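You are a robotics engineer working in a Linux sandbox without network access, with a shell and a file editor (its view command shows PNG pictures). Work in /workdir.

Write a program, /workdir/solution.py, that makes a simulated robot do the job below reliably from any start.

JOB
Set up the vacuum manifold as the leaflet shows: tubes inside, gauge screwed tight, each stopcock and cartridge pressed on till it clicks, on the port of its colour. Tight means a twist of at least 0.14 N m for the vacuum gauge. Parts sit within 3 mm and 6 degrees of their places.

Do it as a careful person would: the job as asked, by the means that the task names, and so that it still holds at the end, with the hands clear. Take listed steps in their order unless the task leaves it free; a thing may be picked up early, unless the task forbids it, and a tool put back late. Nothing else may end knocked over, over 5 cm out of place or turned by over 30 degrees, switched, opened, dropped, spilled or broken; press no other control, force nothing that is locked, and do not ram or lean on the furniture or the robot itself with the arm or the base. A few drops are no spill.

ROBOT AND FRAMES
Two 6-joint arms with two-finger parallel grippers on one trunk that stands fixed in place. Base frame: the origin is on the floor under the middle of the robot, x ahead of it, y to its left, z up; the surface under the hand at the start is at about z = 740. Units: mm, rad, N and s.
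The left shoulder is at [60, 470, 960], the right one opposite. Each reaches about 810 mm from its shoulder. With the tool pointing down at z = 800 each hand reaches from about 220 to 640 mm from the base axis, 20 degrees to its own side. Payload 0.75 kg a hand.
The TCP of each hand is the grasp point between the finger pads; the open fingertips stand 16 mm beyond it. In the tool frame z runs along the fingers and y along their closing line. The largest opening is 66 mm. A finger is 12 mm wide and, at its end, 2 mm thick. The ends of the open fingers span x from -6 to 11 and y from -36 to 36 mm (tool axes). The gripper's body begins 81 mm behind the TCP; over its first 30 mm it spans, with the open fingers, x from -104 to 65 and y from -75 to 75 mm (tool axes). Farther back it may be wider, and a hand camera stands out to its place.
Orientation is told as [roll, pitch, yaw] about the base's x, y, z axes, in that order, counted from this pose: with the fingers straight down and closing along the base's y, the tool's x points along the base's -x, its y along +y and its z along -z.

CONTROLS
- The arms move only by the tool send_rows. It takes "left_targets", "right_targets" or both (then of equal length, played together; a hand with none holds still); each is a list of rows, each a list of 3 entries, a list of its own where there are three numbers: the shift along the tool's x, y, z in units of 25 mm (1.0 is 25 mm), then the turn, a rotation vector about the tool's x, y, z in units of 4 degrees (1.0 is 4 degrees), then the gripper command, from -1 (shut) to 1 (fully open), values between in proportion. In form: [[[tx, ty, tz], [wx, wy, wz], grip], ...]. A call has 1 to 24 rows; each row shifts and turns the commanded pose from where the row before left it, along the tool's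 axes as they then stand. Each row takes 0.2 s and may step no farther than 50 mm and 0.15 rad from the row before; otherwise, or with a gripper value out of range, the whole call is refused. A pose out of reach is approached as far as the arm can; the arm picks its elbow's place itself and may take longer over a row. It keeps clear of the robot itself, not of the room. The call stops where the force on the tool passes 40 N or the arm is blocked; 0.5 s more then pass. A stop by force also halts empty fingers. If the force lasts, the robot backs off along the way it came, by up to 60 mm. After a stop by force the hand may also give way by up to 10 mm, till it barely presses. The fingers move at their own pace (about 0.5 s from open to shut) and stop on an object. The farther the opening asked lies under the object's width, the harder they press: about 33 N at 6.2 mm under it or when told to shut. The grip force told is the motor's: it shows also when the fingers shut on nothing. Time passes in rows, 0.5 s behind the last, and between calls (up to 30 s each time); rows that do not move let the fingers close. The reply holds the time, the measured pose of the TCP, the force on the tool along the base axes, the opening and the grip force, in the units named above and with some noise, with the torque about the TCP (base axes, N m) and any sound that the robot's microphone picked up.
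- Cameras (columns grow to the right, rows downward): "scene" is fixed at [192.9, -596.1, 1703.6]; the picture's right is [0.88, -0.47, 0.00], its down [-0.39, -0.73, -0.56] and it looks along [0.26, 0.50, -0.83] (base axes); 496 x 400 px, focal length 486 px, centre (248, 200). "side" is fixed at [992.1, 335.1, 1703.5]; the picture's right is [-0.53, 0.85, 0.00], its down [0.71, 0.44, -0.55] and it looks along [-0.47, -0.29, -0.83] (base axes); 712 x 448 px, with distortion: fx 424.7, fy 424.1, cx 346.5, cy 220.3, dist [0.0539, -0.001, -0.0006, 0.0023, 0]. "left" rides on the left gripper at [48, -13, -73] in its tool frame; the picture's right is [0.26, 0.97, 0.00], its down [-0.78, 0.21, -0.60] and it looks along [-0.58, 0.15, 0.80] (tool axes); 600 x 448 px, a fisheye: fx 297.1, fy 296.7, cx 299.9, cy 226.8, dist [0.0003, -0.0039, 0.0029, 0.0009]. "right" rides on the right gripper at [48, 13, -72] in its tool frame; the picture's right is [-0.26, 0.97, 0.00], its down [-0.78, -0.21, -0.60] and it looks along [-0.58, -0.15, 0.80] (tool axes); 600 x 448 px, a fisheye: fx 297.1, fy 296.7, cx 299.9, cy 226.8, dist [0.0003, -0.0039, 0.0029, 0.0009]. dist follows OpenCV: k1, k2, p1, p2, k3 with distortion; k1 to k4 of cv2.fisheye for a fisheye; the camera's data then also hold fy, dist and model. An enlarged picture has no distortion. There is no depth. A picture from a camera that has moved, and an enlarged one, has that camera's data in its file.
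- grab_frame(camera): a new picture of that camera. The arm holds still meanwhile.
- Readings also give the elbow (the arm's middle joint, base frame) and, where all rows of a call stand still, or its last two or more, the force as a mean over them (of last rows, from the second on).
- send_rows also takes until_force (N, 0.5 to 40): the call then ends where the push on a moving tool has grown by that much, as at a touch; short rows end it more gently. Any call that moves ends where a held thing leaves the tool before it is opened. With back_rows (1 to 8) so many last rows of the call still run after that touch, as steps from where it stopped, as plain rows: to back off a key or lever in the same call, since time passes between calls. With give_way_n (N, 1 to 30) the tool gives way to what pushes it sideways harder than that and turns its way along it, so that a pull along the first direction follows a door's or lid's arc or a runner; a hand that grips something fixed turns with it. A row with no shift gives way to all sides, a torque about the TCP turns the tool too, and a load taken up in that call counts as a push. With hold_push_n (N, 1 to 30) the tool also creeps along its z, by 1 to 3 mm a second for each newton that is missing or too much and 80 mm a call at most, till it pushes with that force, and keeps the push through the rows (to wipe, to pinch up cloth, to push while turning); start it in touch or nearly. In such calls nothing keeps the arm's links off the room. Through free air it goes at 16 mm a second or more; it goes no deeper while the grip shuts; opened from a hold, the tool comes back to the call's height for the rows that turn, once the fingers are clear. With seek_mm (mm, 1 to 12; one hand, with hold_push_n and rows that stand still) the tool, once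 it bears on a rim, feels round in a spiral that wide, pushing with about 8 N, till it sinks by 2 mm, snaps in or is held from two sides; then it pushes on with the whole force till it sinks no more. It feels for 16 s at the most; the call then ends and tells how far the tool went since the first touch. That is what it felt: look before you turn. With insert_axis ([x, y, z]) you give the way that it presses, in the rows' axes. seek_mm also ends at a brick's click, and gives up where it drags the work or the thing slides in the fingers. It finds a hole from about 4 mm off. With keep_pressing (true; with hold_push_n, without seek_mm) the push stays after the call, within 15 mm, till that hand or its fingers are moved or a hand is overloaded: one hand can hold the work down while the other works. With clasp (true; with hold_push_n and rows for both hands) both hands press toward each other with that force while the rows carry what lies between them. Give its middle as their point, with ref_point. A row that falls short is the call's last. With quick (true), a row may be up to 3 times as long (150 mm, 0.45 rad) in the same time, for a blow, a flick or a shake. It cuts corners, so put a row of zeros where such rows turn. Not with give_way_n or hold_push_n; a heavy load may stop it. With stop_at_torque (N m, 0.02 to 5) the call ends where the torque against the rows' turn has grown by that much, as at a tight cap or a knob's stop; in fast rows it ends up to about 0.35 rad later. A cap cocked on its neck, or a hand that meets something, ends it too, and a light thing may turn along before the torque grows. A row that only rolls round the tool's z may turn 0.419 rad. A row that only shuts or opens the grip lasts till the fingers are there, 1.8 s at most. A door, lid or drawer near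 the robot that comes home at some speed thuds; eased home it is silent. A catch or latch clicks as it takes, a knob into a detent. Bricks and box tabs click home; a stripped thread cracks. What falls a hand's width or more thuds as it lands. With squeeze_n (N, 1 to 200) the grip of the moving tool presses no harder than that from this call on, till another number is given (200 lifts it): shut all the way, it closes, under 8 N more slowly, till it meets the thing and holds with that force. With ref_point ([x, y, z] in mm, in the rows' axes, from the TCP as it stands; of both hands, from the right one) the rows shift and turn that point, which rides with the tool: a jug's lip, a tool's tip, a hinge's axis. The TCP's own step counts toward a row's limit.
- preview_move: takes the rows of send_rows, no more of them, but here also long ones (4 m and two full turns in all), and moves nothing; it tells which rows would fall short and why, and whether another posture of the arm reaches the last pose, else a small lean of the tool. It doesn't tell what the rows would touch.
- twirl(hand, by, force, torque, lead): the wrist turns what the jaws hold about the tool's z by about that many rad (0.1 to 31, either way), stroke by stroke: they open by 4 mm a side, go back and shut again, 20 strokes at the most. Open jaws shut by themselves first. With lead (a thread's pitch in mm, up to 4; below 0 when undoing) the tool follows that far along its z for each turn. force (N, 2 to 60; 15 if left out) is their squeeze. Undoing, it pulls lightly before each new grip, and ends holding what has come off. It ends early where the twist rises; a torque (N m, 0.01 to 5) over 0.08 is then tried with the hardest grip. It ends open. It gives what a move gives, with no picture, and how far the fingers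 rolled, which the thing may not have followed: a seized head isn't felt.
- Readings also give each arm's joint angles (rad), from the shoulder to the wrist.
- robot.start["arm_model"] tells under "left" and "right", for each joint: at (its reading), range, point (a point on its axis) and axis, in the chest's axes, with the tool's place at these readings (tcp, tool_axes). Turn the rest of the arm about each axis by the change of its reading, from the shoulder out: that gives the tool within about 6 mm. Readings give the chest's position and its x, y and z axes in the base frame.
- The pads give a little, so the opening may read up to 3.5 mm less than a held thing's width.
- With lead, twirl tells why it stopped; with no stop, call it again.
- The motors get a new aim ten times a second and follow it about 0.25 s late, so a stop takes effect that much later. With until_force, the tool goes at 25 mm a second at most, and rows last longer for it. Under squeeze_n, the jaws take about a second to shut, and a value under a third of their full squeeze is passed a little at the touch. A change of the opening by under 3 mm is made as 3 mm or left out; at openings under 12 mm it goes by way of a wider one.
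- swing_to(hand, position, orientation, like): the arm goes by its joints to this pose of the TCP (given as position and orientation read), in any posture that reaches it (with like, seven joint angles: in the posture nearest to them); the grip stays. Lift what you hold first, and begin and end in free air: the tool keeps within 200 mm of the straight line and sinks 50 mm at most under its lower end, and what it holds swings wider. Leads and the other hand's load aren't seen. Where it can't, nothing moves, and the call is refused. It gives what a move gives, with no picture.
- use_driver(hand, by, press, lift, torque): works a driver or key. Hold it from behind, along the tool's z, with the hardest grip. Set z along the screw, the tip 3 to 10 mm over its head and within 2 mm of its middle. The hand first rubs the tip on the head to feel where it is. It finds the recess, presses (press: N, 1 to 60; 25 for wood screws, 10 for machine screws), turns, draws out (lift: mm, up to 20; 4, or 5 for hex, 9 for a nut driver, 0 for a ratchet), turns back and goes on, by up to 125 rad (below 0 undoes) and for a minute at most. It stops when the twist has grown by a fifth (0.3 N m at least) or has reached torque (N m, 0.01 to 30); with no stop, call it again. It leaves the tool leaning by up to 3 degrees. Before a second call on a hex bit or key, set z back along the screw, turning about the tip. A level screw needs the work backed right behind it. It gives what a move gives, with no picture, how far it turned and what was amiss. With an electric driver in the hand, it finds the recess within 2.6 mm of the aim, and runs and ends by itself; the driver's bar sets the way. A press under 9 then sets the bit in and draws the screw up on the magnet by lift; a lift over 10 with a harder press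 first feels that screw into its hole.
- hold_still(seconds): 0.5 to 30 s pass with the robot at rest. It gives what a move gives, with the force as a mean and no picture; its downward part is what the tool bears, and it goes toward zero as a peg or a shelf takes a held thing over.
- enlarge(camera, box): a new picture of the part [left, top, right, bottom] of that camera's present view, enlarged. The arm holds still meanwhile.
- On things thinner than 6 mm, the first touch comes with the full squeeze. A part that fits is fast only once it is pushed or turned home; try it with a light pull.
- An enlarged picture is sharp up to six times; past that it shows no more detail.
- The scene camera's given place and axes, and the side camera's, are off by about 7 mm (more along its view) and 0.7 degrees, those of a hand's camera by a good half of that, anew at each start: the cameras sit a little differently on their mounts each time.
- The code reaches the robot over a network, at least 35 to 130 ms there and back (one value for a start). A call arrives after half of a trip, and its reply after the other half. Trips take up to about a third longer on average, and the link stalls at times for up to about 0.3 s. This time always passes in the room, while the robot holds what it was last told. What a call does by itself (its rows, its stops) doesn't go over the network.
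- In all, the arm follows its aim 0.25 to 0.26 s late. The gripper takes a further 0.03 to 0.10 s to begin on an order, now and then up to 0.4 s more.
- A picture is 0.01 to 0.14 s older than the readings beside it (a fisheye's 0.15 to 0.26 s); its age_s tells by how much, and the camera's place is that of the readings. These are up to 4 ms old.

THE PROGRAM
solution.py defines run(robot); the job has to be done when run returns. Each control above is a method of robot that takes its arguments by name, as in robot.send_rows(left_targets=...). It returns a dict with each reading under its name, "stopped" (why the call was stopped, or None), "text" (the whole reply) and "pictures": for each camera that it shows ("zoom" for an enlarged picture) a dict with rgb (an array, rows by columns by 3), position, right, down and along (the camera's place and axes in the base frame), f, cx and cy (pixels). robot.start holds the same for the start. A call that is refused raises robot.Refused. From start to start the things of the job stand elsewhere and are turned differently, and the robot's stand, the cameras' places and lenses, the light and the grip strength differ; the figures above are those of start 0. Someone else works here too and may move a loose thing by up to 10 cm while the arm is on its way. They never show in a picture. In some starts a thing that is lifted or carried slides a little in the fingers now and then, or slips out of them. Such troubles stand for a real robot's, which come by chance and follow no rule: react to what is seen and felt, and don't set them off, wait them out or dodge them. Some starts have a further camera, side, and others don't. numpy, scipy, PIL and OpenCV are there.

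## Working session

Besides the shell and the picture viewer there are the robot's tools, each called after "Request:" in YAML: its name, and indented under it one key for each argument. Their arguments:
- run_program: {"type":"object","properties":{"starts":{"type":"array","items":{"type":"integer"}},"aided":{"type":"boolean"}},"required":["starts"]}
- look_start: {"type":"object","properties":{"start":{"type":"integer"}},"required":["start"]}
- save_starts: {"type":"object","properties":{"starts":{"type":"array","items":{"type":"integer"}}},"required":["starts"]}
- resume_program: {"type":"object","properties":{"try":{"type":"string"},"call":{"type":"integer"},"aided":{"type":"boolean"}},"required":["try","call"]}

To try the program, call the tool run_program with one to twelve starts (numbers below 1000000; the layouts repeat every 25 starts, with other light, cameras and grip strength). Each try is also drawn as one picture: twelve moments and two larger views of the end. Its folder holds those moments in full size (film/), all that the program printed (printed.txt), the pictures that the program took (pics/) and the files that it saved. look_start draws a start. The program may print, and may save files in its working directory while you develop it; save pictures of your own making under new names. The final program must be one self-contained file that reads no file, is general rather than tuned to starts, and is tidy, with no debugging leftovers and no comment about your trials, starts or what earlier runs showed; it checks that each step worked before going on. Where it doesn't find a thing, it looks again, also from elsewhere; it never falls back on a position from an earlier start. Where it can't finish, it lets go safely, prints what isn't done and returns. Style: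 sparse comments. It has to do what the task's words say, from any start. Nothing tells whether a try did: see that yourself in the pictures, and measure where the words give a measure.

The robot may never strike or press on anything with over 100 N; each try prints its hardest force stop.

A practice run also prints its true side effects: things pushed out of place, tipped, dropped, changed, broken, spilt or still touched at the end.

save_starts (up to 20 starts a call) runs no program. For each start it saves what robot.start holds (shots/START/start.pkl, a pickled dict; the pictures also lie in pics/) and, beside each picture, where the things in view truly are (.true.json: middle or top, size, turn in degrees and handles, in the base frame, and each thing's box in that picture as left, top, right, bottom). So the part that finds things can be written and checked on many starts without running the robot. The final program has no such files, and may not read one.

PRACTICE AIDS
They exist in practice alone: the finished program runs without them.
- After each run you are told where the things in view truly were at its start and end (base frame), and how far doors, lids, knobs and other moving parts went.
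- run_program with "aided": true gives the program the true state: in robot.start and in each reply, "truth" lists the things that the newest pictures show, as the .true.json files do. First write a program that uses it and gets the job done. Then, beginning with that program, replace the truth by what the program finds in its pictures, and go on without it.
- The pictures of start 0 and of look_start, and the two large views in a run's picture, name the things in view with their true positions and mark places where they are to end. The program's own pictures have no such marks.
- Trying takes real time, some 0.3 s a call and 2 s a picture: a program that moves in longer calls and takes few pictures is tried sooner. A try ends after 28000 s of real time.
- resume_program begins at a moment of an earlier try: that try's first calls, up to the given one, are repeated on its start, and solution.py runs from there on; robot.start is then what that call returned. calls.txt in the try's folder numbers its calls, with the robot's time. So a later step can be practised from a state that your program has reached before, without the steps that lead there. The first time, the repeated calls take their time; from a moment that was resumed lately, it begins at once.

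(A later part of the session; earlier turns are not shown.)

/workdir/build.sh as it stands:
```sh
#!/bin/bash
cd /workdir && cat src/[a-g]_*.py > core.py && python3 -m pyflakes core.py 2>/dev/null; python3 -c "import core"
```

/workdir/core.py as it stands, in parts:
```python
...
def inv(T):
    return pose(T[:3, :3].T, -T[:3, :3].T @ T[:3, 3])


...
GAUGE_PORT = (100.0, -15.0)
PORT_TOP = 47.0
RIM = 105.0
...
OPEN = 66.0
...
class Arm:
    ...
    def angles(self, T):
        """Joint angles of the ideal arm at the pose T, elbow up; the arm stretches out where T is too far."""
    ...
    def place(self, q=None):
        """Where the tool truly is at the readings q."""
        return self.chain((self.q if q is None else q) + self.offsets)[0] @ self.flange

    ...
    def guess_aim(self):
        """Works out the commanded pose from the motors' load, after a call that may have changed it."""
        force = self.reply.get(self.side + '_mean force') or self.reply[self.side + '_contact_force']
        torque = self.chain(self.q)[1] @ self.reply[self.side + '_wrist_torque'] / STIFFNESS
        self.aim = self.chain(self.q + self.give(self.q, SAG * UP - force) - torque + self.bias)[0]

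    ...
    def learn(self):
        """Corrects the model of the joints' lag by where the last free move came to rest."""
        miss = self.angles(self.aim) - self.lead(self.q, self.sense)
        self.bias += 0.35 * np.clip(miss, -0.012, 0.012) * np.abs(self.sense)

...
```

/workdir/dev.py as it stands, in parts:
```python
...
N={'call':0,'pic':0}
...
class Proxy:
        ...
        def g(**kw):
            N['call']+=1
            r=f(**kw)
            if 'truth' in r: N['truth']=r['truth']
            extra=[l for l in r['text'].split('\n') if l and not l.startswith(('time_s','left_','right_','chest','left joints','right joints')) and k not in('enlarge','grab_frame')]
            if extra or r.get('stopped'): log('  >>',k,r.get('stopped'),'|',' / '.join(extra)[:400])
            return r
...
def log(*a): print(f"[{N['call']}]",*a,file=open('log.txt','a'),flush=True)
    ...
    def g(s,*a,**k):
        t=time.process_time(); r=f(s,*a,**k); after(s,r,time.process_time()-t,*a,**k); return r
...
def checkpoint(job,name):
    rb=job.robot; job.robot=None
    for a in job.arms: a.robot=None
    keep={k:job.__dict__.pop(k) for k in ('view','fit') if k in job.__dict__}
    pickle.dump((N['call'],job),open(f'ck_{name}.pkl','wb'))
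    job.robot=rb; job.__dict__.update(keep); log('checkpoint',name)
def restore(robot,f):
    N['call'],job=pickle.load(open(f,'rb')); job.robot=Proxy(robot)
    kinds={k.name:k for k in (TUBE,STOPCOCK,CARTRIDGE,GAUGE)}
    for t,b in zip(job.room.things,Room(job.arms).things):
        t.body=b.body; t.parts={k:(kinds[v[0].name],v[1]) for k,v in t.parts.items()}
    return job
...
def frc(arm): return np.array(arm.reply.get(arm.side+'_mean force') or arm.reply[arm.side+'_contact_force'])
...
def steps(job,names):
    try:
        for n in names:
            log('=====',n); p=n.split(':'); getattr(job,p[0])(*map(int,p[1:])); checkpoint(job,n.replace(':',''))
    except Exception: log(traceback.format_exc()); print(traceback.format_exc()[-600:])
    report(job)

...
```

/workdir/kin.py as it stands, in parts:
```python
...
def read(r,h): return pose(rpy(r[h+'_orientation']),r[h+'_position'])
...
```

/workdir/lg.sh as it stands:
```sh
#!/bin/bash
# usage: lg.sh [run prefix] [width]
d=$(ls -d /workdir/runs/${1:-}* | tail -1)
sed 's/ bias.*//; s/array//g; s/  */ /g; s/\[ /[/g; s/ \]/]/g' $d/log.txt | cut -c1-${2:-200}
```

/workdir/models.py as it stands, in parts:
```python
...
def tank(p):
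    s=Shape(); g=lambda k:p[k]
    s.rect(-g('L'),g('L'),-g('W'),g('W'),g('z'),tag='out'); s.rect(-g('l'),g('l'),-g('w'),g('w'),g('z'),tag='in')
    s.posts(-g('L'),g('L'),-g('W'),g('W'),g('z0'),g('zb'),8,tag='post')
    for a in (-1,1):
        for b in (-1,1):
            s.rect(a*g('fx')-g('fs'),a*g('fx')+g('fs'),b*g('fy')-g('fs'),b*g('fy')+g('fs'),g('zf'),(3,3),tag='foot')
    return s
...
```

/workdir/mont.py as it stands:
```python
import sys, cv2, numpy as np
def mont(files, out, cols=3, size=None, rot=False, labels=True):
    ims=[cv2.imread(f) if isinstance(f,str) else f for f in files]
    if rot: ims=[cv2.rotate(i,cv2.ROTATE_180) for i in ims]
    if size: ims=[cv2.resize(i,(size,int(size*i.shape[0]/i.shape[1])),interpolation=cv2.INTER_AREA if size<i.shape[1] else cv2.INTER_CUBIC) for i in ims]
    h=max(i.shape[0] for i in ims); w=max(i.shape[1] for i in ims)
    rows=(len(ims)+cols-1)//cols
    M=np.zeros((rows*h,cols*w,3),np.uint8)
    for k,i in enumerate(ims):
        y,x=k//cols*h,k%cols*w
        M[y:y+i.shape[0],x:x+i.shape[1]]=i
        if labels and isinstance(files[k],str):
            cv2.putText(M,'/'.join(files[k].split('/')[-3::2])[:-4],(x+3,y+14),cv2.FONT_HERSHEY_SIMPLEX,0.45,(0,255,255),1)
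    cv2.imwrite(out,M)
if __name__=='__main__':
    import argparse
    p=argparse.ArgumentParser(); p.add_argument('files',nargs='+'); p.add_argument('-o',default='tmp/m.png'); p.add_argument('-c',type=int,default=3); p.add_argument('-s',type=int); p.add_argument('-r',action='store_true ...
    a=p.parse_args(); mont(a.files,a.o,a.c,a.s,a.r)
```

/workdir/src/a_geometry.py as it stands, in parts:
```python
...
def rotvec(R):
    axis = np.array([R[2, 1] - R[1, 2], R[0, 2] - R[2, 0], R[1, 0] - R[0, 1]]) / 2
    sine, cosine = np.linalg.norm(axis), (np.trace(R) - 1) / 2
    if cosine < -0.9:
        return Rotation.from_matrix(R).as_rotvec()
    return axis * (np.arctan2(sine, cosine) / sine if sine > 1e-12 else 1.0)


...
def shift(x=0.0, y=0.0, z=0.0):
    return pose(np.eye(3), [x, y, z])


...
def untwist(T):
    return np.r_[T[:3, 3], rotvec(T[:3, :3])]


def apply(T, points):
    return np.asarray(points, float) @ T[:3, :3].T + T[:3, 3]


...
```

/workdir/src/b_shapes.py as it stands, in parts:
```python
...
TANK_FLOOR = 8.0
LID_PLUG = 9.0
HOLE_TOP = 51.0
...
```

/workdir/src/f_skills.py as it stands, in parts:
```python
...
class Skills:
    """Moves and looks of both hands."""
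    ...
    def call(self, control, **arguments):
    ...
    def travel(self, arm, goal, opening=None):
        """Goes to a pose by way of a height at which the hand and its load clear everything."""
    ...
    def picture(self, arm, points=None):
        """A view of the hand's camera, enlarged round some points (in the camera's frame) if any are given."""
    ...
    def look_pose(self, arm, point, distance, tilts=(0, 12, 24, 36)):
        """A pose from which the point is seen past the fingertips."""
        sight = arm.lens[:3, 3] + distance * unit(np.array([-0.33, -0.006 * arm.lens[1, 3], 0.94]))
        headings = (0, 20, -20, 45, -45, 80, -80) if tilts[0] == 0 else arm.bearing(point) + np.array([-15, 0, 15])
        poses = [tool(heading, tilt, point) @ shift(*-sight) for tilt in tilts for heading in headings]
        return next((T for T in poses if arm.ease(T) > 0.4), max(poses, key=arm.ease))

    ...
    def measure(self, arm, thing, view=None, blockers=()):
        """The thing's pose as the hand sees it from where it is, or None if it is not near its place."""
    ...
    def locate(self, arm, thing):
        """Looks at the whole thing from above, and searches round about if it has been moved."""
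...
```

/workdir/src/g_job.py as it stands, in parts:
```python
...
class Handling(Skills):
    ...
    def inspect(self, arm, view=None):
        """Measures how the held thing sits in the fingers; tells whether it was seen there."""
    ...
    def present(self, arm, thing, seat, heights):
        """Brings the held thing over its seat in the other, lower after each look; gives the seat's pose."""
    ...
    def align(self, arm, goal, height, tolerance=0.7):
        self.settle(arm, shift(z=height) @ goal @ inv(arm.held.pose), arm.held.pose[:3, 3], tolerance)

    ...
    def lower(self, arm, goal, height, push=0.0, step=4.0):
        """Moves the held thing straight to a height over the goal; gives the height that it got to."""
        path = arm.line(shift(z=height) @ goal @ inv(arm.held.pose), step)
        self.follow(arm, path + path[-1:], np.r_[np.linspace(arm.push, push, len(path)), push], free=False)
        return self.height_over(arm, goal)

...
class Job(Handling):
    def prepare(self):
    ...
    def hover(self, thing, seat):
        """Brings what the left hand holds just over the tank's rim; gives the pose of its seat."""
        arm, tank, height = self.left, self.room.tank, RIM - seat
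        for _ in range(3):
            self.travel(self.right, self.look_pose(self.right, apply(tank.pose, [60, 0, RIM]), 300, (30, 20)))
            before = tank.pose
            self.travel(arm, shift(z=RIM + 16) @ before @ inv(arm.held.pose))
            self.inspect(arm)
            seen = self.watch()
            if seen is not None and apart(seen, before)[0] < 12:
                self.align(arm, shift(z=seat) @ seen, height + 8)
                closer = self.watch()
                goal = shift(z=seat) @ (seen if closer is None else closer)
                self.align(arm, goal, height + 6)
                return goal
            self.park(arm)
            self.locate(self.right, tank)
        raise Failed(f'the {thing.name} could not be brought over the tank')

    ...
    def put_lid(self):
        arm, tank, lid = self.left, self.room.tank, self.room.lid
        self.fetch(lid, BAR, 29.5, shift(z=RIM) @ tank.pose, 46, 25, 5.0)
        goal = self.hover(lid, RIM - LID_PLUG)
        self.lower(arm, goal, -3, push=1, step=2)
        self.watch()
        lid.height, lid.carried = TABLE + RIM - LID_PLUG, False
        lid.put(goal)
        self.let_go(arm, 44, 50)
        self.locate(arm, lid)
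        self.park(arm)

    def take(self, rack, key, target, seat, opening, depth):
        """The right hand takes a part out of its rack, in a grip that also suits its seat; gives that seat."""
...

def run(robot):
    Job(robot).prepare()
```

Request:
resume_program:
  try: "014_start0"
  call: 111

```text
start 0: the program ran to its end; ended at 459 s after 140 calls; force stops 0; side effects: none; picture: runs/015_start0/film.png
truly, at the start (base frame, mm): manifold tank middle [463.0, 67.0, 793.0], turned -68.0 degrees; tube carrier middle [404.0, 356.0, 786.0], turned -118.0 degrees; manifold lid middle [621.0, 362.0, 763.0], turned -88.0 degrees; collection tube middle [682.0, -258.0, 787.0], turned -104.0 degrees; collection tube middle [672.0, -297.0, 787.0], turned -104.0 degrees; collection tube middle [663.0, -336.0, 787.0], turned -104.0 degrees; collection tube middle [653.0, -375.0, 787.0], turned -104.0 degrees; collection tube middle [643.0, -414.0, 787.0], turned -104.0 degrees; red stopcock middle [357.0, -212.0, 764.0], turned -98.0 degrees; red cartridge middle [558.0, -243.0, 782.0], turned -89.0 degrees; yellow stopcock middle [346.0, -292.0, 764.0], turned -98.0 degrees; yellow cartridge middle [556.0, -123.0, 782.0], turned -89.0 degrees; green stopcock middle [368.0, -133.0, 764.0], turned -98.0 degrees; green cartridge middle [558.0, -283.0, 782.0], turned -89.0 degrees; blue stopcock middle [362.0, -173.0, 764.0], turned -98.0 degrees; blue cartridge middle [557.0, -203.0, 782.0], turned -89.0 degrees
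truly, at the end (base frame, mm): manifold tank middle [319.0, 50.0, 793.0], turned -80.0 degrees; tube carrier middle [321.0, 51.0, 794.0], turned -80.0 degrees; manifold lid middle [319.0, 51.0, 855.0], turned -80.0 degrees; collection tube middle [314.0, 8.0, 794.0], turned -10.0 degrees; collection tube middle [308.0, 44.0, 794.0], turned -109.0 degrees; collection tube middle [302.0, 77.0, 794.0], turned -9.0 degrees; collection tube middle [295.0, 112.0, 794.0], turned -29.0 degrees; collection tube middle [288.0, 147.0, 794.0], turned -44.0 degrees; red stopcock middle [357.0, -212.0, 764.0], turned -98.0 degrees; red cartridge middle [558.0, -243.0, 782.0], turned -89.0 degrees; yellow stopcock middle [346.0, -292.0, 764.0], turned -98.0 degrees; yellow cartridge middle [556.0, -123.0, 782.0], turned -89.0 degrees; green stopcock middle [368.0, -133.0, 764.0], turned -98.0 degrees; green cartridge middle [558.0, -283.0, 782.0], turned -89.0 degrees; blue stopcock middle [362.0, -173.0, 764.0], turned -98.0 degrees; blue cartridge middle [557.0, -203.0, 782.0], turned -89.0 degrees
```

```bash
cd /workdir; ./lg.sh | grep -v 'slide\|travel' | sed -n '1,/put_lid/p' | cut -c1-150; ./lg.sh | sed -n '/== put_lid/,$p'
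```

```text
[111] ===== put_tube:1
[114] measure right tube rack (([665.5, -335.5, 739.4]), -104.1, 'lean 0.0') sc 0.84 sh 0.72 n 436 d [0.2 -0.7 0.5] [-0. 0. -0.1] 0.2s
[117] measure right tube rack (([665.5, -335.4, 739.4]), -104.1, 'lean 0.2') sc 0.87 sh 0.47 n 326 d [0.1 -0.5 0.4] [-0.2 -0.1 -0.2] 0.1s
[118] jaws [('right', 0.0, 14.9, 32.8, ([650.8, -377.3, 826.6]))]
[120] inspect tube True sc 0.86 sh 0.84 n 132 pinch [2.2 -0.1 13.1] tip d [0.8 -0.8 -0.8] rot [0.2 0.7 -0.7] lean 1.3 gap 14.9 0.0s
[120] took ('tube', 3) (0.7478069139558859, 35, 140.0, -170.0) 0.5s
[123] inspect tube True sc 0.88 sh 0.84 n 136 pinch [2.2 -0.1 12.8] tip d [-0.7 -0.1 0.2] rot [0. -0.8 -0.1] lean 0.9 gap 14.9 0.0s
[124] measure right tube carrier (([320.9, 51.7, 747.4]), -79.9, 'lean 0.2') sc 0.96 sh 0.25 n 158 d [-0.6 0.6 -0.3] [0.1 0.2 -0.1] 0.1s
[126] inspect tube True sc 0.80 sh 0.85 n 123 pinch [2.2 -0. 12.7] tip d [-0.1 0.3 0.1] rot [-0.1 -0.1 0.2] lean 0.3 gap 14.9 0.0s
[127] measure right tube carrier (([320.6, 52. , 747.3]), -79.9, 'lean 0.3') sc 0.91 sh 0.32 n 192 d [-1. 0.1 -0.3] [0.1 0.3 -0.1] 0.1s
[133] lower to 31.0 push 0 got [1.3 0.9 33.2] [0.1 -0.1 -0.1] F [0. -0.1 -0.1] gap 14.9
[134] lower to 10 push 0 got [1.5 1.2 13.1] [0. -0.1 0.1] F [3.9 5.8 1.5] gap 14.9
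[135] jaws [('right', 0.0, 14.9, 33.6, ([298.3, 107.6, 845.8]))]
[136] jaws [('right', 22, 21.8, 0.0, ([298.7, 107.5, 846.7]))]
[137] checkpoint put_tube1
[137] ===== put_tube:2
[140] measure right tube rack (([665.2, -335.5, 739.4]), -104.3, 'lean 0.5') sc 0.88 sh 0.87 n 381 d [0.2 -0.4 0.3] [-0.4 -0.2 -0.3] 0.1s
[143] measure right tube rack (([665.4, -334.9, 739.5]), -104.2, 'lean 0.3') sc 0.92 sh 0.65 n 291 d [-0.4 -0.3 0.4] [-0.3 -0. -0.2] 0.1s
[146] jaws [('right', 0.0, 14.7, 33.4, ([659.7, -336.4, 824.4]))]
[148] inspect tube True sc 0.84 sh 0.82 n 128 pinch [0.4 -0. 11.3] tip d [0.5 -0.6 -0.1] rot [0.2 -0.4 -0.5] lean 0.5 gap 14.7 0.0s
[148] took ('tube', 2) (0.8962528808286051, 30, 120.0, -170.0) 0.5s
[151] inspect tube True sc 0.88 sh 0.82 n 132 pinch [0.4 0. 11.2] tip d [-0.2 -0.1 0.] rot [0. -0.3 -0.1] lean 0.4 gap 14.7 0.0s
[152] measure right tube carrier (([321.9, 51.5, 747.3]), -80.2, 'lean 0.2') sc 0.89 sh 0.31 n 225 d [0. 1.5 -0.2] [0.1 0.2 -0.4] 0.1s
[154] inspect tube True sc 0.86 sh 0.83 n 130 pinch [0.3 -0.1 11.4] tip d [-0.1 -0.1 0.2] rot [0. 0. -0.] lean 0.1 gap 14.7 0.0s
[155] measure right tube carrier (([321.3, 51.6, 746.8]), -80.2, 'lean 0.2') sc 0.92 sh 0.37 n 264 d [-0.1 0.8 -0.8] [0.1 0.2 -0.4] 0.1s
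[162] lower to 31.0 push 0 got [1.5 -0.5 32.1] [0. 0. 0.1] F [1.1 1.8 0.4] gap 14.7
[163] lower to 10 push 0 got [2. -1. 9.5] [-0. -0.1 0.1] F [6.7 9.4 1.8] gap 14.7
[164] jaws [('right', 0.0, 14.7, 33.4, ([304.8, 71.7, 840.]))]
[165] jaws [('right', 22, 21.6, 0.0, ([304.9, 70.9, 839.9]))]
[166] checkpoint put_tube2
[166] ===== put_tube:3
[169] measure right tube rack (([664.1, -334.9, 739.9]), -104.2, 'lean 0.6') sc 0.90 sh 0.99 n 309 d [0.1 -1.3 0.7] [-0.6 -0.1 -0.3] 0.1s
[172] measure right tube rack (([664.4, -335.2, 740.]), -104.3, 'lean 0.3') sc 0.94 sh 0.79 n 313 d [0.3 -0.8 0.7] [-0.3 -0.1 -0.3] 0.1s
[173] jaws [('right', 0.0, 14.7, 32.7, ([670.9, -297.9, 826.5]))]
[175] inspect tube True sc 0.92 sh 0.84 n 142 pinch [1.3 -0. 12.3] tip d [0. 0.5 0.2] rot [-0.3 -0.1 0.5] lean 1.0 gap 14.7 0.0s
[175] took ('tube', 1) (0.8443058951638313, 25, 120.0, 90.0) 0.5s
[178] inspect tube True sc 0.87 sh 0.84 n 134 pinch [1.2 -0.1 12.4] tip d [-0. -0.1 0.1] rot [0. 0. -0.1] lean 0.5 gap 14.7 0.0s
[179] measure right tube carrier (([322.4, 52.5, 747.6]), -79.9, 'lean 0.3') sc 0.72 sh 0.90 n 462 d [-1.3 3.4 0.1] [-0.3 0.1 -0.1] 0.1s
[181] inspect tube True sc 0.86 sh 0.84 n 133 pinch [1.1 -0.1 12.7] tip d [0.1 -0. 0.2] rot [-0. 0.2 0.] lean 1.0 gap 14.7 0.0s
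[182] measure right tube carrier (([321.4, 52.4, 748.4]), -79.8, 'lean 0.3') sc 0.77 sh 0.81 n 412 d [-0.6 0.9 1.1] [-0.2 0.3 0.] 0.1s
[189] lower to 31.0 push 0 got [-1. 1.5 33.8] [-0. 0.2 -0.2] F [-1.4 -2.3 -0.6] gap 14.7
[190] lower to 10 push 0 got [-0.7 0.9 13.] [-0.2 0.3 -0.2] F [-2.2 -7.1 0.1] gap 14.7
[191] jaws [('right', 0.0, 14.7, 32.5, ([305.6, 43.9, 847.5]))]
[192] jaws [('right', 22, 21.6, 0.0, ([307. , 43.4, 847.4]))]
[193] checkpoint put_tube3
[193] ===== put_tube:4
[196] measure right tube rack (([663.4, -335.2, 739.4]), -104.1, 'lean 0.3') sc 0.94 sh 0.88 n 307 d [0.4 -1.3 0.2] [-0.3 -0.2 -0.3] 0.1s
[199] measure right tube rack (([663.2, -335.5, 739.6]), -104.0, 'lean 0.3') sc 0.94 sh 0.85 n 267 d [0.6 -1.2 0.4] [-0.3 -0.1 -0.1] 0.1s
[200] jaws [('right', 0.0, 14.7, 32.6, ([677. , -259.6, 826.5]))]
[202] inspect tube True sc 0.83 sh 0.81 n 123 pinch [0.4 -0.1 12.9] tip d [-0.1 0.2 -0.7] rot [-0.1 0. 0.2] lean 1.3 gap 14.7 0.0s
[202] took ('tube', 0) (0.8891495418097731, 30, 120.0, -170.0) 0.5s
[205] inspect tube True sc 0.89 sh 0.82 n 134 pinch [0.4 -0. 12.8] tip d [-0.1 -0.1 -0.] rot [0.1 -0.1 -0.1] lean 0.3 gap 14.7 0.0s
[206] measure right tube carrier (([322.7, 51.5, 747.]), -79.4, 'lean 0.4') sc 0.91 sh 0.33 n 311 d [0.6 1.9 -0.4] [-0.1 0.4 0.3] 0.2s
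[208] inspect tube True sc 0.87 sh 0.82 n 130 pinch [0.3 -0.1 13.] tip d [-0.2 -0.1 0.3] rot [0. -0.1 -0.] lean 0.4 gap 14.7 0.0s
[209] measure right tube carrier (([322.5, 51.4, 747.2]), -79.4, 'lean 0.1') sc 0.92 sh 0.36 n 311 d [0.7 1.5 -0.2] [-0. 0.1 0.3] 0.2s
[216] lower to 31.0 push 0 got [0.9 -0.4 31.9] [-0.2 0.1 -0.5] F [-2.2 -0.1 1.1] gap 14.7
[217] lower to 10 push 0 got [0.4 -1.2 11.1] [-0.2 0.2 -0.1] F [-7.7 -7.8 -0.8] gap 14.7
[218] jaws [('right', 0.0, 14.7, 32.8, ([318.1, 2.2, 843.9]))]
[219] jaws [('right', 22, 21.6, 0.0, ([318.8, 1.4, 843.5]))]
[220] checkpoint put_tube4
[220] ===== put_lid
[220] ===== put_lid
[221] travel left [607.4 366.7 821.3] miss [0.9 -0.5 -0.7] 0.1 deg gap 65.9 str 556 q5 1.25
[222] measure left lid (([622.7, 363.4, 740.9]), -87.8, 'lean 0.2') sc 0.93 sh 0.88 n 522 d [-0.3 0. 0.7] [0.3 -0.1 0.2] 0.1s
[223] slide left [607.2 366.9 817.8] miss [0. -0.3 -0.8] 0.5 deg gap 46.0 str 555 q5 1.24
[224] slide left [607.2 366.9 781.8] miss [-0.9 -0.2 -1.4] 0.3 deg gap 46.0 str 552 q5 1.15
[225] measure left lid (([622. , 363.6, 740.7]), -87.9, 'lean 0.1') sc 0.93 sh 0.72 n 389 d [-0.5 -0.7 0.3] [0.1 -0.1 0.1] 0.1s
[226] jaws [('left', 0.0, 29.6, 33.0, ([606.3, 366.6, 780.]))]
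[227] slide left [606.3 366.6 820.] miss [0.7 -0.1 2.4] 0.4 deg gap 29.6 str 555 q5 1.23
[228] inspect lid True sc 0.88 sh 0.68 n 346 pinch [0.2 -0.1 10.1] tip d [-0.1 -0.1 -0.2] rot [0.1 0. -0.] lean 0.3 gap 29.6 0.0s
[230] travel right [219.6 -101.2 997.6] miss [1. -0.2 -2.] 0.4 deg gap 21.6 str 379 q5 0.83
[232] travel left [304. 51.6 900.6] miss [1.7 -1.1 5.] 0.8 deg gap 29.6 str 490 q5 1.13
[233] inspect lid True sc 0.89 sh 0.68 n 351 pinch [0.2 -0.1 10.2] tip d [-0.1 0. 0.] rot [-0. -0.1 0.1] lean 0.9 gap 29.6 0.0s
[234] measure right tank (([320.3, 51. , 740.3]), -79.4, 'lean 0.6') sc 0.99 sh 0.45 n 260 d [0.1 0.8 -0.4] [0.6 0.1 0.1] 0.1s
[234] watch held sc 0.79 n 144 (([2.3, 1. , 126.2, 0.3, -0.8, -0.1]), 'vs tank', ([-0.3, 0.6, -0. , 0. , 0. , -0.1]))
[235] slide left [304.7 52.1 892.5] miss [0.7 -1. 2.4] 0.6 deg gap 29.6 str 488 q5 1.11
[236] slide left [304.7 52.1 892.5] miss [0.6 0.3 1.9] 0.2 deg gap 29.6 str 488 q5 1.11
[237] slide left [304.7 52.1 892.5] miss [0.4 -0.5 2.1] 0.4 deg gap 29.6 str 488 q5 1.11
[238] slide left [304.7 52.1 892.5] miss [0.9 0. 1.9] 0.3 deg gap 29.6 str 488 q5 1.11
[239] slide left [304.7 52.1 892.5] miss [0.1 0. 1.6] 0.1 deg gap 29.6 str 488 q5 1.12
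[240] measure right tank (([320.8, 51.4, 740.1]), -79.3, 'lean 0.6') sc 0.99 sh 0.43 n 249 d [-0.2 1.2 -0.3] [0.6 0.2 0.1] 0.1s
[240] watch held sc 0.73 n 162 (([1.5, -1.3, 115.5, -0.1, -0.1, -0.1]), 'vs tank', ([-1.6, 1.9, -0.9, 0. , 0. , -0.]))
[241] slide left [305.8 53.8 889.5] miss [0.4 0. 2.3] 0.2 deg gap 29.6 str 486 q5 1.11
[242] slide left [305.8 53.8 889.5] miss [0.4 0.5 0.3] 0.2 deg gap 29.6 str 486 q5 1.10
[243] slide left [305.8 53.8 889.5] miss [-0.5 0.3 0.3] 0.2 deg gap 29.6 str 486 q5 1.11
[244] lower to -3 push 1 got [0.7 -1.1 -2.] [0. 0. -0.1] F [-3.6 5.3 -6.] gap 29.6
[245] measure right tank FAIL sc 0.91 sh 0.07 n 38 d [-0.3 -0.5 0.1] [-0.4 0.1 0.4] 0.0s
[245] watch held sc 0.87 n 270 FAIL
[246] jaws [('left', 0.0, 29.6, 32.7, ([304.8, 52.9, 872.1]))]
[247] jaws [('left', 44, 43.7, 0.0, ([304.7, 52.9, 871.7]))]
[248] slide left [304.7 52.9 921.7] miss [-1. 1. -6.3] 1.1 deg gap 43.7 str 496 q5 1.20
[249] travel left [282.8 45.9 1035.7] miss [-0.2 -0.5 -5.1] 0.7 deg gap 65.5 str 554 q5 1.67
[250] measure left lid (([320.1, 51.5, 831.9]), -79.5, 'lean 0.2') sc 0.96 sh 0.95 n 659 d [1.2 -1.6 -4.6] [-0.2 0. -0.] 0.2s
[251] travel left [330.1 423.3 989.8] miss [-1.1 -0.4 -0.9] 0.2 deg gap 65.5 str 359 q5 1.31
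[251] checkpoint put_lid
[251] calib left [-0. 0.2 -0.2 0.4 0.1 -0.5] [3.1 0. -1.7] [0.3 0.1 -1.5]
[251] calib right [0.3 0. 0. -0.8 -1. -0.5] [3.3 0.9 -0.1] [-0.2 0.1 -1.4]
[251] thing tank [319.8 51. 740.6 -79.4 740.]
[251] thing tube carrier [321.1 52.1 747.8 -79.6 748.]
[251] thing lid [320.1 51.5 833.3 -79.5 836.]
[251] thing stopcock rack [359.1 -209.9 739.6 -97.7 740.]
[251] thing cartridge rack [559. -202.1 739.6 -88.9 740.]
[251] thing tube rack [664.7 -334.8 739.6 -103.8 740.]
```

```bash
cd /workdir; sed -i 's/^LID_PLUG = 9.0/LID_PLUG = 13.0/' src/b_shapes.py; d=runs/015_start0/ov; python3 mont.py $d/234_w* $d/240_w* $d/245_w* $d/250* -o tmp/a.png -c 2 -s 520
python3 - <<'E'
import numpy as np
np.set_printoptions(precision=1,suppress=True,linewidth=200)
L=[l.split() for l in open('/workdir/runs/015_start0/learn.txt')]
for side in ('right','left'):
    D=np.array([[float(x) for x in l[1:]] for l in L if l[0]==side])
    q,s,m=D[:,1:7],D[:,7:13],D[:,13:19]*1000
    reach=0.3*np.cos(q[:,1])+0.3*np.cos(q[:,1]+q[:,2])
    for j in range(6):
        k=s[:,j]!=0
        if k.sum()<5: continue
        A=np.c_[np.ones(k.sum()),s[k,j]]
        c=np.linalg.lstsq(A,m[k,j],rcond=None)[0]
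        B=np.c_[A,A*(reach[k,None]-0.5)*10]; c2=np.linalg.lstsq(B,m[k,j],rcond=None)[0]
        print(side,j,k.sum(),c,'sd %.1f'%np.std(m[k,j]-A@c),c2,'sd %.1f'%np.std(m[k,j]-B@c2))
E
```

```text
right 1 18 [-9.4 18.7] sd 2.7 [-9.2 18.8 -0.4 -0.6] sd 2.6
right 2 24 [18.3  3.3] sd 7.0 [  8.7  12.2  29.7 -24.9] sd 6.2
right 3 13 [2.4 5.6] sd 4.5 [2.2 5.3 4.4 1.4] sd 4.1
right 4 22 [-7.9  1.4] sd 5.2 [ -2.2   6.4 -18.2 -12.9] sd 4.3
right 5 16 [1.6 5.5] sd 5.8 [ 1.8  5.5 -2.6 -0.9] sd 5.5
left 1 5 [ 5.6 17.3] sd 4.9 [10.9 12.8 -4.4 -8.8] sd 0.7
left 2 8 [4.  6.7] sd 3.9 [ 4.3  7.4  2.8 -0.3] sd 3.3
left 4 8 [2.2 4.2] sd 4.7 [ 1.9  4.3 -1.4  0.2] sd 4.5
left 5 5 [1.5 0.5] sd 2.3 [ 1.5  0.5 -0.1  0.1] sd 2.3
```

View /workdir/tmp/a.png

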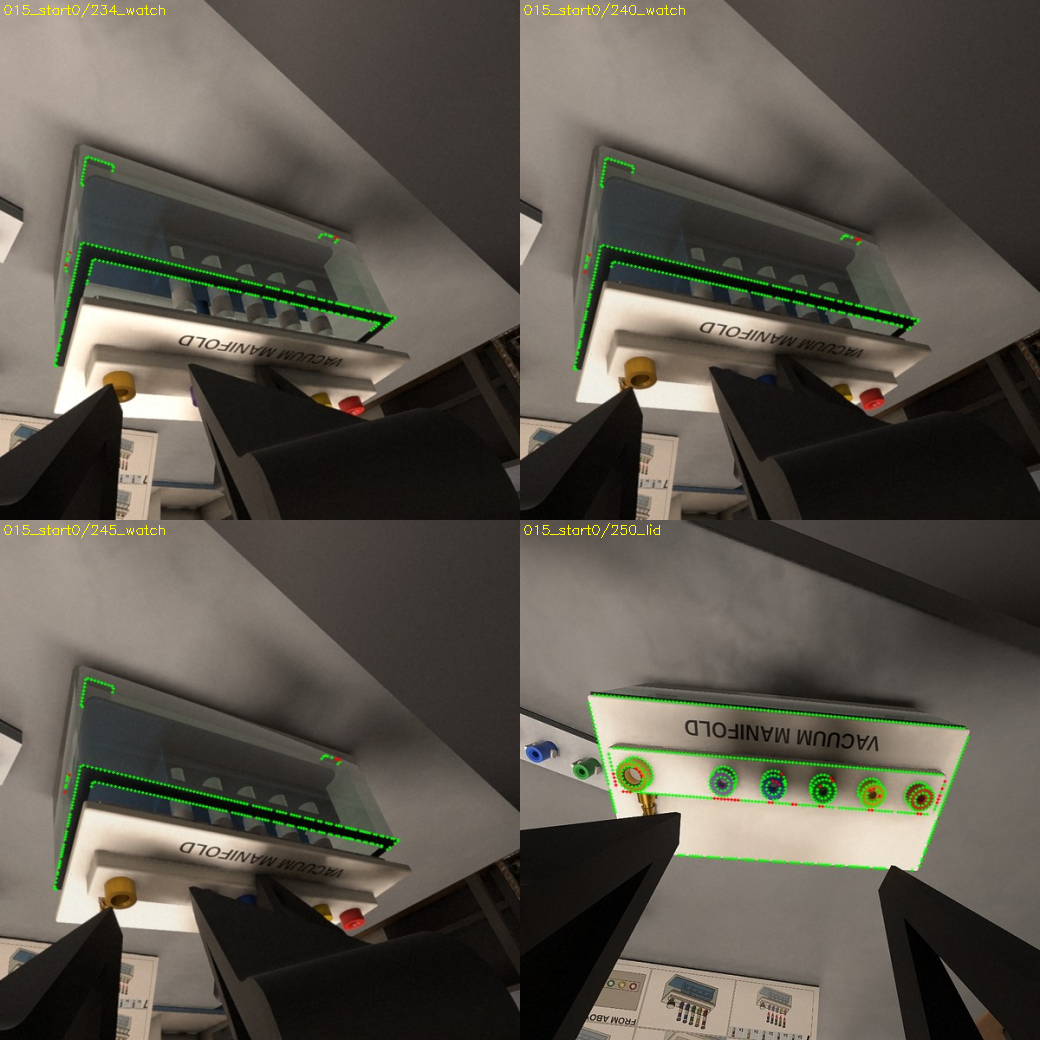

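```bash
cd /workdir; python3 - <<'E'
s=open('src/g_job.py').read()
s=s.replace("self.look_pose(self.right, apply(tank.pose, [60, 0, RIM]), 300, (30, 20)))","self.look_pose(self.right, apply(tank.pose, [20, 0, RIM + 45]), 310, (35, 25)), OPEN)")
s=s.replace("46, 25, 5.0)","46, 25, 3.5)")
a=s.index("def run(robot)")
s=s[:a].rstrip()+'''

    def put_gauge(self):
        arm, lid = self.right, self.room.lid
        self.locate(arm, lid)
        seat = self.take(self.room.cocks, ('gauge', 0), lid, shift(*GAUGE_PORT, PORT_TOP), 56, 20)
        goal = self.present(arm, lid, seat, [30, 8])
        self.align(arm, goal, 4)
        self.lower(arm, goal, -3, step=2)
        self.lower(arm, goal, -10, push=3, step=2)
        self.inspect(arm)
        self.measure(arm, lid)
        self.goal = goal


def run(robot):
    Job(robot).prepare()
'''
open('src/g_job.py','w').write(s)
s=open('dev.py').read()
s+='''
_s=Skills.send
def s2(s,rows,**k):
    _s(s,rows,**k)
    for a in rows:
        aim,b=a.aim,a.bias; a.bias=0*b; a.guess_aim(); g=a.aim; a.aim,a.bias=aim,b
        print(N['call'],a.side,a.load,a.push,*a.q,*(g[:3,3]-aim[:3,3]),*rotvec(g[:3,:3]@aim[:3,:3].T),*(a.angles(g)-a.angles(aim)),*a.sense,file=open('drift.txt','a'))
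Skills.send=s2
'''
open('dev.py','w').write(s)
E
./build.sh; cat > solution.py <<'E'
import sys; sys.path.insert(0,'/workdir')
from dev import *
def run(robot):
    job=restore(robot,'/workdir/runs/015_start0/ck_put_lid.pkl')
    job.room.lid.height=job.room.lid.spot[4]=832.
    steps(job,['put_gauge'])
E
```

```text
(no output)
```

Request:
resume_program:
  try: "015_start0"
  call: 251

```text
start 0: the program ran to its end; ended at 498 s after 28 calls; force stops 0; side effects: sp gauge is still touched; picture: runs/016_start0/film.png
truly, at the start (base frame, mm): manifold tank middle [463.0, 67.0, 793.0], turned -68.0 degrees; tube carrier middle [404.0, 356.0, 786.0], turned -118.0 degrees; manifold lid middle [621.0, 362.0, 763.0], turned -88.0 degrees; collection tube middle [682.0, -258.0, 787.0], turned -104.0 degrees; collection tube middle [672.0, -297.0, 787.0], turned -104.0 degrees; collection tube middle [663.0, -336.0, 787.0], turned -104.0 degrees; collection tube middle [653.0, -375.0, 787.0], turned -104.0 degrees; collection tube middle [643.0, -414.0, 787.0], turned -104.0 degrees; red stopcock middle [357.0, -212.0, 764.0], turned -98.0 degrees; red cartridge middle [558.0, -243.0, 782.0], turned -89.0 degrees; yellow stopcock middle [346.0, -292.0, 764.0], turned -98.0 degrees; yellow cartridge middle [556.0, -123.0, 782.0], turned -89.0 degrees; green stopcock middle [368.0, -133.0, 764.0], turned -98.0 degrees; green cartridge middle [558.0, -283.0, 782.0], turned -89.0 degrees; blue stopcock middle [362.0, -173.0, 764.0], turned -98.0 degrees; blue cartridge middle [557.0, -203.0, 782.0], turned -89.0 degrees
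truly, at the end (base frame, mm): manifold tank middle [319.0, 50.0, 793.0], turned -80.0 degrees; tube carrier middle [321.0, 51.0, 794.0], turned -80.0 degrees; manifold lid middle [319.0, 51.0, 855.0], turned -80.0 degrees; collection tube middle [314.0, 8.0, 794.0], turned -10.0 degrees; collection tube middle [308.0, 44.0, 794.0], turned -109.0 degrees; collection tube middle [302.0, 77.0, 794.0], turned -9.0 degrees; collection tube middle [295.0, 112.0, 794.0], turned -29.0 degrees; collection tube middle [288.0, 147.0, 794.0], turned -44.0 degrees; red stopcock middle [357.0, -212.0, 764.0], turned -98.0 degrees; red cartridge middle [558.0, -243.0, 782.0], turned -89.0 degrees; yellow stopcock middle [346.0, -292.0, 764.0], turned -98.0 degrees; yellow cartridge middle [556.0, -123.0, 782.0], turned -89.0 degrees; green stopcock middle [368.0, -133.0, 764.0], turned -98.0 degrees; green cartridge middle [558.0, -283.0, 782.0], turned -89.0 degrees; blue stopcock middle [362.0, -173.0, 764.0], turned -98.0 degrees; blue cartridge middle [557.0, -203.0, 782.0], turned -89.0 degrees
```

```bash
cd /workdir; ./lg.sh | head -40; d=$(ls -d runs/* | tail -1); python3 mont.py $d/ov/* -o tmp/a.png -c 4 -s 380
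```

```text
[251] ===== put_gauge
[252] travel right [252. 35.5 1015.4] miss [0.3 -0.1 -0.7] 0.3 deg gap 65.5 str 574 q5 1.58
[253] measure right lid (([320.6, 52.1, 831.5]), -79.5, 'lean 0.1') sc 0.94 sh 0.96 n 630 d [-0.5 0.8 -1.6] [-0.1 0. -0.] 0.2s
[254] travel right [340.4 -345.7 821.8] miss [-0.5 0.4 0.1] 0.3 deg gap 65.5 str 316 q5 0.75
[255] measure right stopcock rack (([358.6, -209.7, 739.3]), -97.7, 'lean 0.1') sc 0.96 sh 0.30 n 196 d [-0.2 -0.3 -0.1] [0.1 0. 0.] 0.2s
[256] slide right [340.2 -345.5 817.7] miss [-1.3 -0.4 -1.9] 0.2 deg gap 55.6 str 315 q5 0.72
[257] slide right [340.2 -345.5 790.3] miss [-1.5 -0.3 -2.] 0.3 deg gap 55.6 str 311 q5 0.63
[258] measure right stopcock rack (([359.2, -209.4, 738.6]), -97.7, 'lean 0.0') sc 0.97 sh 0.27 n 145 d [-0.6 0.5 -0.8] [0. -0. 0.] 0.1s
[259] slide right [340.9 -345.1 789.7] miss [-0.8 -0. 0.4] 0.3 deg gap 55.6 str 312 q5 0.64
[260] jaws [('right', 0.0, 38.4, 32.5, ([340.7, -345.2, 790.6]))]
[261] slide right [340.7 -345.2 811.6] miss [-0.7 -0.7 0.3] 0.2 deg gap 38.4 str 315 q5 0.72
[262] inspect gauge True sc 0.98 sh 0.88 n 116 pinch [-0.4 -0.1 11.8] tip d [-0.2 -0.1 -1.1] rot [-0. -0.1 -0.] lean 0.2 gap 38.4 0.0s
[262] took ('gauge', 0) (0.7256174356455909, 0, 120.0, 140.0) 0.5s
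[264] travel right [323.6 -49.4 952.3] miss [1.9 -1.8 0.6] 0.1 deg gap 38.4 str 536 q5 1.47
[265] inspect gauge True sc 0.97 sh 0.88 n 115 pinch [-0.3 -0.1 11.7] tip d [0. 0.1 -0.1] rot [-0. -0. -0.] lean 0.1 gap 38.4 0.0s
[266] measure right lid (([320.1, 51.7, 831.2]), -79.4, 'lean 0.2') sc 0.93 sh 0.24 n 159 d [0.1 -0.4 -0.4] [-0.2 0.2 0.1] 0.1s
[267] slide right [323.8 -49.7 929.6] miss [0.9 -1. 0.9] 0.2 deg gap 38.4 str 528 q5 1.40
[268] inspect gauge True sc 0.98 sh 0.88 n 115 pinch [-0.3 -0.1 11.7] tip d [-0. -0. 0.] rot [0. -0. 0.] lean 0.1 gap 38.4 0.0s
[269] measure right lid (([320.1, 51.6, 831.1]), -79.3, 'lean 0.2') sc 0.95 sh 0.20 n 135 d [0.2 -0.3 -0.3] [0.1 0.1 0.1] 0.1s
[270] slide right [323.4 -49.9 925.6] miss [1.3 -0.5 0.6] 0.2 deg gap 38.4 str 526 q5 1.39
[271] slide right [323.4 -49.9 925.6] miss [0.9 -0.4 0.3] 0.2 deg gap 38.4 str 526 q5 1.39
[272] slide right [323.4 -49.9 925.6] miss [0.8 -0.6 -0.2] 0.2 deg gap 38.4 str 526 q5 1.39
[273] slide right [323.4 -49.9 925.6] miss [1. -0.3 -0.2] 0.2 deg gap 38.4 str 526 q5 1.38
[274] slide right [323.4 -49.9 925.6] miss [0.5 -0.8 -0.] 0.1 deg gap 38.4 str 526 q5 1.39
[275] slide right [323.4 -49.9 925.6] miss [0.5 -0.6 0.1] 0.1 deg gap 38.4 str 526 q5 1.39
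[276] lower to -3 push 0 got [0.3 0.6 -1.8] [0. 0.1 -0.] F [0.2 -0.2 -0.6] gap 38.4
[277] lower to -10 push 3 got [0.4 0.6 -4.4] [0.1 0.1 0.] F [1.9 3. 11.6] gap 38.4
[278] inspect gauge True sc 0.98 sh 0.88 n 116 pinch [-0.3 -0.1 11.7] tip d [0.1 0. 0.] rot [-0.1 0.2 -0.] lean 0.1 gap 38.4 0.0s
[279] measure right lid (([320.4, 51.7, 830.9]), -79.2, 'lean 0.4') sc 0.94 sh 0.20 n 115 d [0.1 0.1 -0.4] [0.4 0.1 0.3] 0.1s
[279] checkpoint put_gauge
[279] calib left [-0. 0.2 -0.2 0.4 0.1 -0.6] [3.1 -0. -1.4] [0.3 0.1 -1.5]
[279] calib right [0.3 0. 0. -0.8 -1. -0.5] [3.5 0.8 -0.1] [-0.2 0. -1.4]
[279] thing tank [319.7 51. 740.3 -79.4 740.]
[279] thing tube carrier [321. 52.1 747.5 -79.6 748.]
[279] thing lid [320.3 51.7 831.3 -79.4 832.]
[279] thing stopcock rack [358.9 -209.8 739.3 -97.7 740.]
[279] thing cartridge rack [558.7 -202.1 739.5 -88.9 740.]
[279] thing tube rack [664.5 -334.7 739.5 -103.7 740.]
```

View /workdir/tmp/a.png

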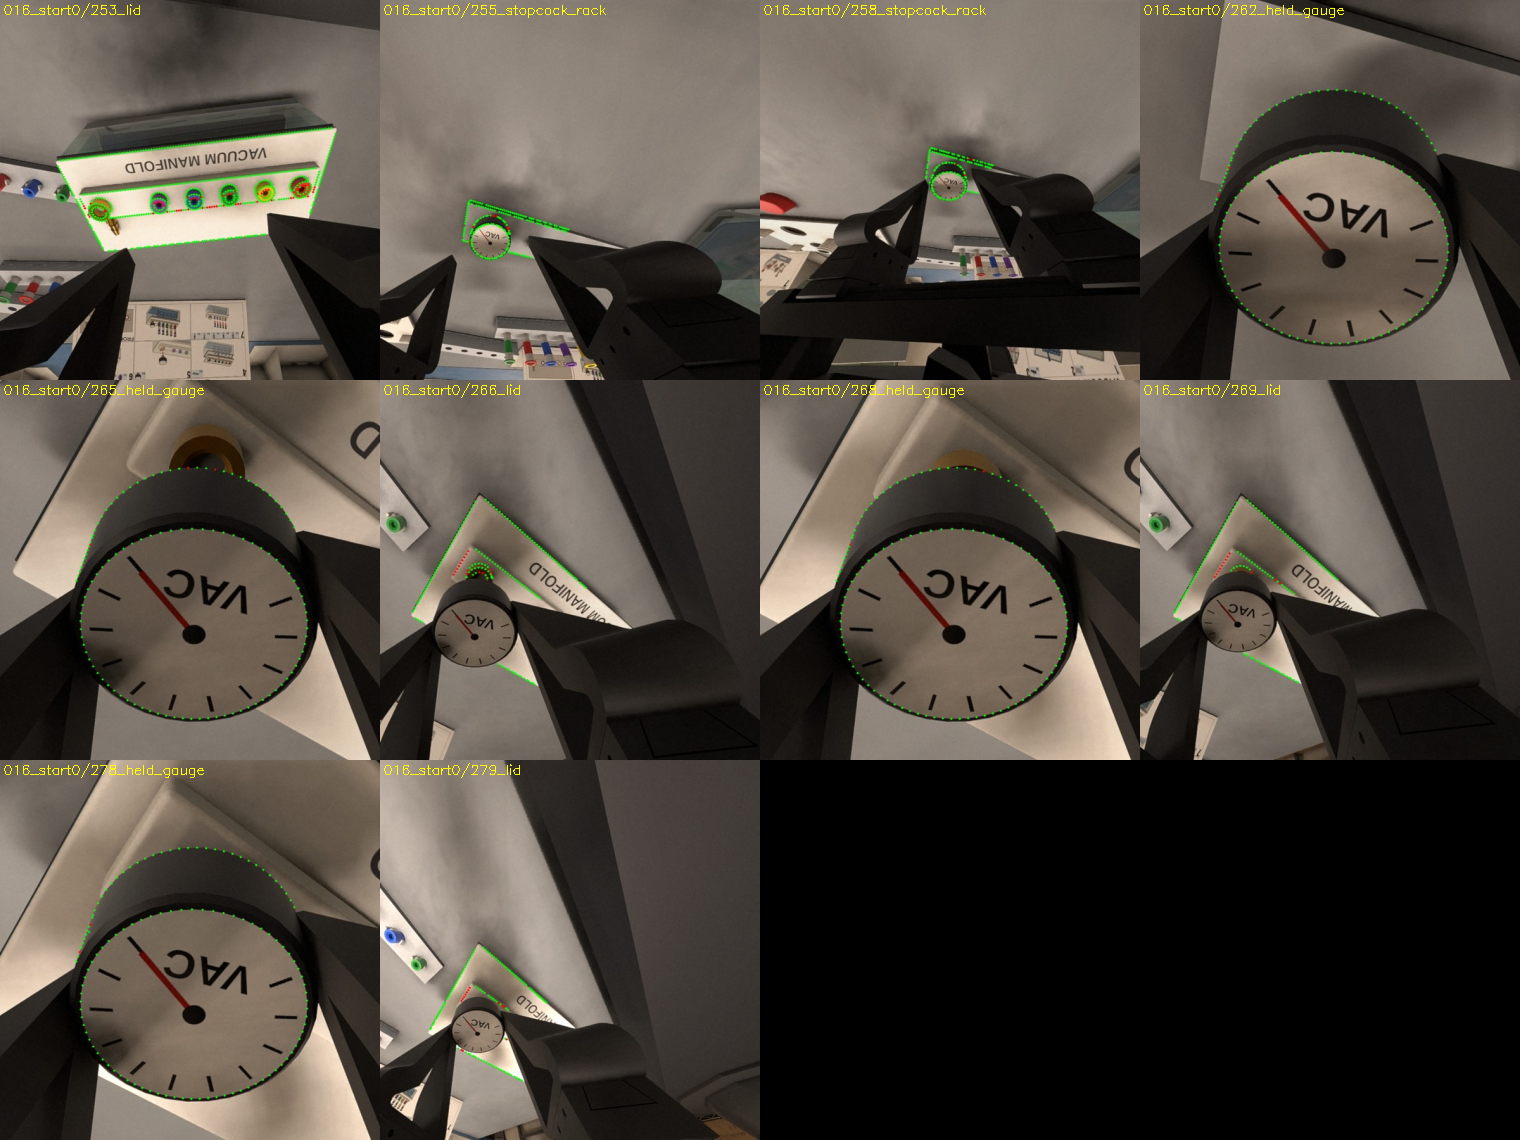

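```bash
cd /workdir; cat > solution.py <<'E'
import sys; sys.path.insert(0,'/workdir')
from dev import *
def run(robot):
    job=self=restore(robot,'/workdir/runs/016_start0/ck_put_gauge.pkl')
    arm,L,lid=self.right,self.left,self.room.lid
    p=apply(lid.pose,[*GAUGE_PORT,PORT_TOP+8])
    self.travel(L,self.look_pose(L,p,230,(55,)))
    def shot(tag):
        v=self.picture(L,apply(inv(L.place()@L.lens),p+np.array([[25,25,40],[-25,-25,-20],[25,-25,0],[-25,25,0]])))
        cv2.imwrite(tag+'.png',v.rgb[...,::-1].astype(np.uint8)); pickle.dump((v,lid.pose,arm.place()@arm.held.pose),open(tag+'.pkl','wb'))
        log(tag,untwist(inv(self.goal)@arm.place()@arm.held.pose)*[1,1,1,57,57,57],frc(arm),np.array(arm.reply['right_wrist_torque'])*10,arm.gap,arm.q)
    shot('a')
    self.lower(arm,self.goal,15); shot('b')
    self.align(arm,self.goal,4); self.lower(arm,self.goal,-3,step=2); self.lower(arm,self.goal,-5,push=1,step=2); shot('c')
    for k in range(2):
        r=self.call('twirl',hand='right',by=12,force=15,torque=0.2,lead=1.0); arm.guess_aim(); shot('d%d'%k)
        print(r['text'],file=open('twirl.txt','a'))
        if k==0: checkpoint(self,'tw')
E
```

```text
(no output)
```

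Request:
resume_program:
  try: "016_start0"
  call: 279

```text
start 0: the program ran to its end; ended at 544 s after 18 calls; force stops 0; side effects: none; picture: runs/017_start0/film.png
truly, at the start (base frame, mm): manifold tank middle [463.0, 67.0, 793.0], turned -68.0 degrees; tube carrier middle [404.0, 356.0, 786.0], turned -118.0 degrees; manifold lid middle [621.0, 362.0, 763.0], turned -88.0 degrees; collection tube middle [682.0, -258.0, 787.0], turned -104.0 degrees; collection tube middle [672.0, -297.0, 787.0], turned -104.0 degrees; collection tube middle [663.0, -336.0, 787.0], turned -104.0 degrees; collection tube middle [653.0, -375.0, 787.0], turned -104.0 degrees; collection tube middle [643.0, -414.0, 787.0], turned -104.0 degrees; red stopcock middle [357.0, -212.0, 764.0], turned -98.0 degrees; red cartridge middle [558.0, -243.0, 782.0], turned -89.0 degrees; yellow stopcock middle [346.0, -292.0, 764.0], turned -98.0 degrees; yellow cartridge middle [556.0, -123.0, 782.0], turned -89.0 degrees; green stopcock middle [368.0, -133.0, 764.0], turned -98.0 degrees; green cartridge middle [558.0, -283.0, 782.0], turned -89.0 degrees; blue stopcock middle [362.0, -173.0, 764.0], turned -98.0 degrees; blue cartridge middle [557.0, -203.0, 782.0], turned -89.0 degrees
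truly, at the end (base frame, mm): manifold tank middle [319.0, 50.0, 793.0], turned -80.0 degrees; tube carrier middle [321.0, 51.0, 794.0], turned -80.0 degrees; manifold lid middle [319.0, 51.0, 855.0], turned -79.0 degrees; red stopcock middle [357.0, -212.0, 764.0], turned -98.0 degrees; red cartridge middle [558.0, -243.0, 782.0], turned -89.0 degrees; yellow stopcock middle [346.0, -292.0, 764.0], turned -98.0 degrees; yellow cartridge middle [556.0, -123.0, 782.0], turned -89.0 degrees; green stopcock middle [368.0, -133.0, 764.0], turned -98.0 degrees; green cartridge middle [558.0, -283.0, 782.0], turned -89.0 degrees; blue stopcock middle [362.0, -173.0, 764.0], turned -98.0 degrees; blue cartridge middle [557.0, -203.0, 782.0], turned -89.0 degrees; purple stopcock middle [351.0, -252.0, 764.0], turned -98.0 degrees; purple cartridge middle [556.0, -163.0, 782.0], turned -89.0 degrees; vacuum gauge middle [514.0, 13.0, 761.0], turned 108.0 degrees; valve holder middle [352.0, -242.0, 748.0], turned -98.0 degrees; cartridge holder middle [557.0, -203.0, 754.0], turned -89.0 degrees
```

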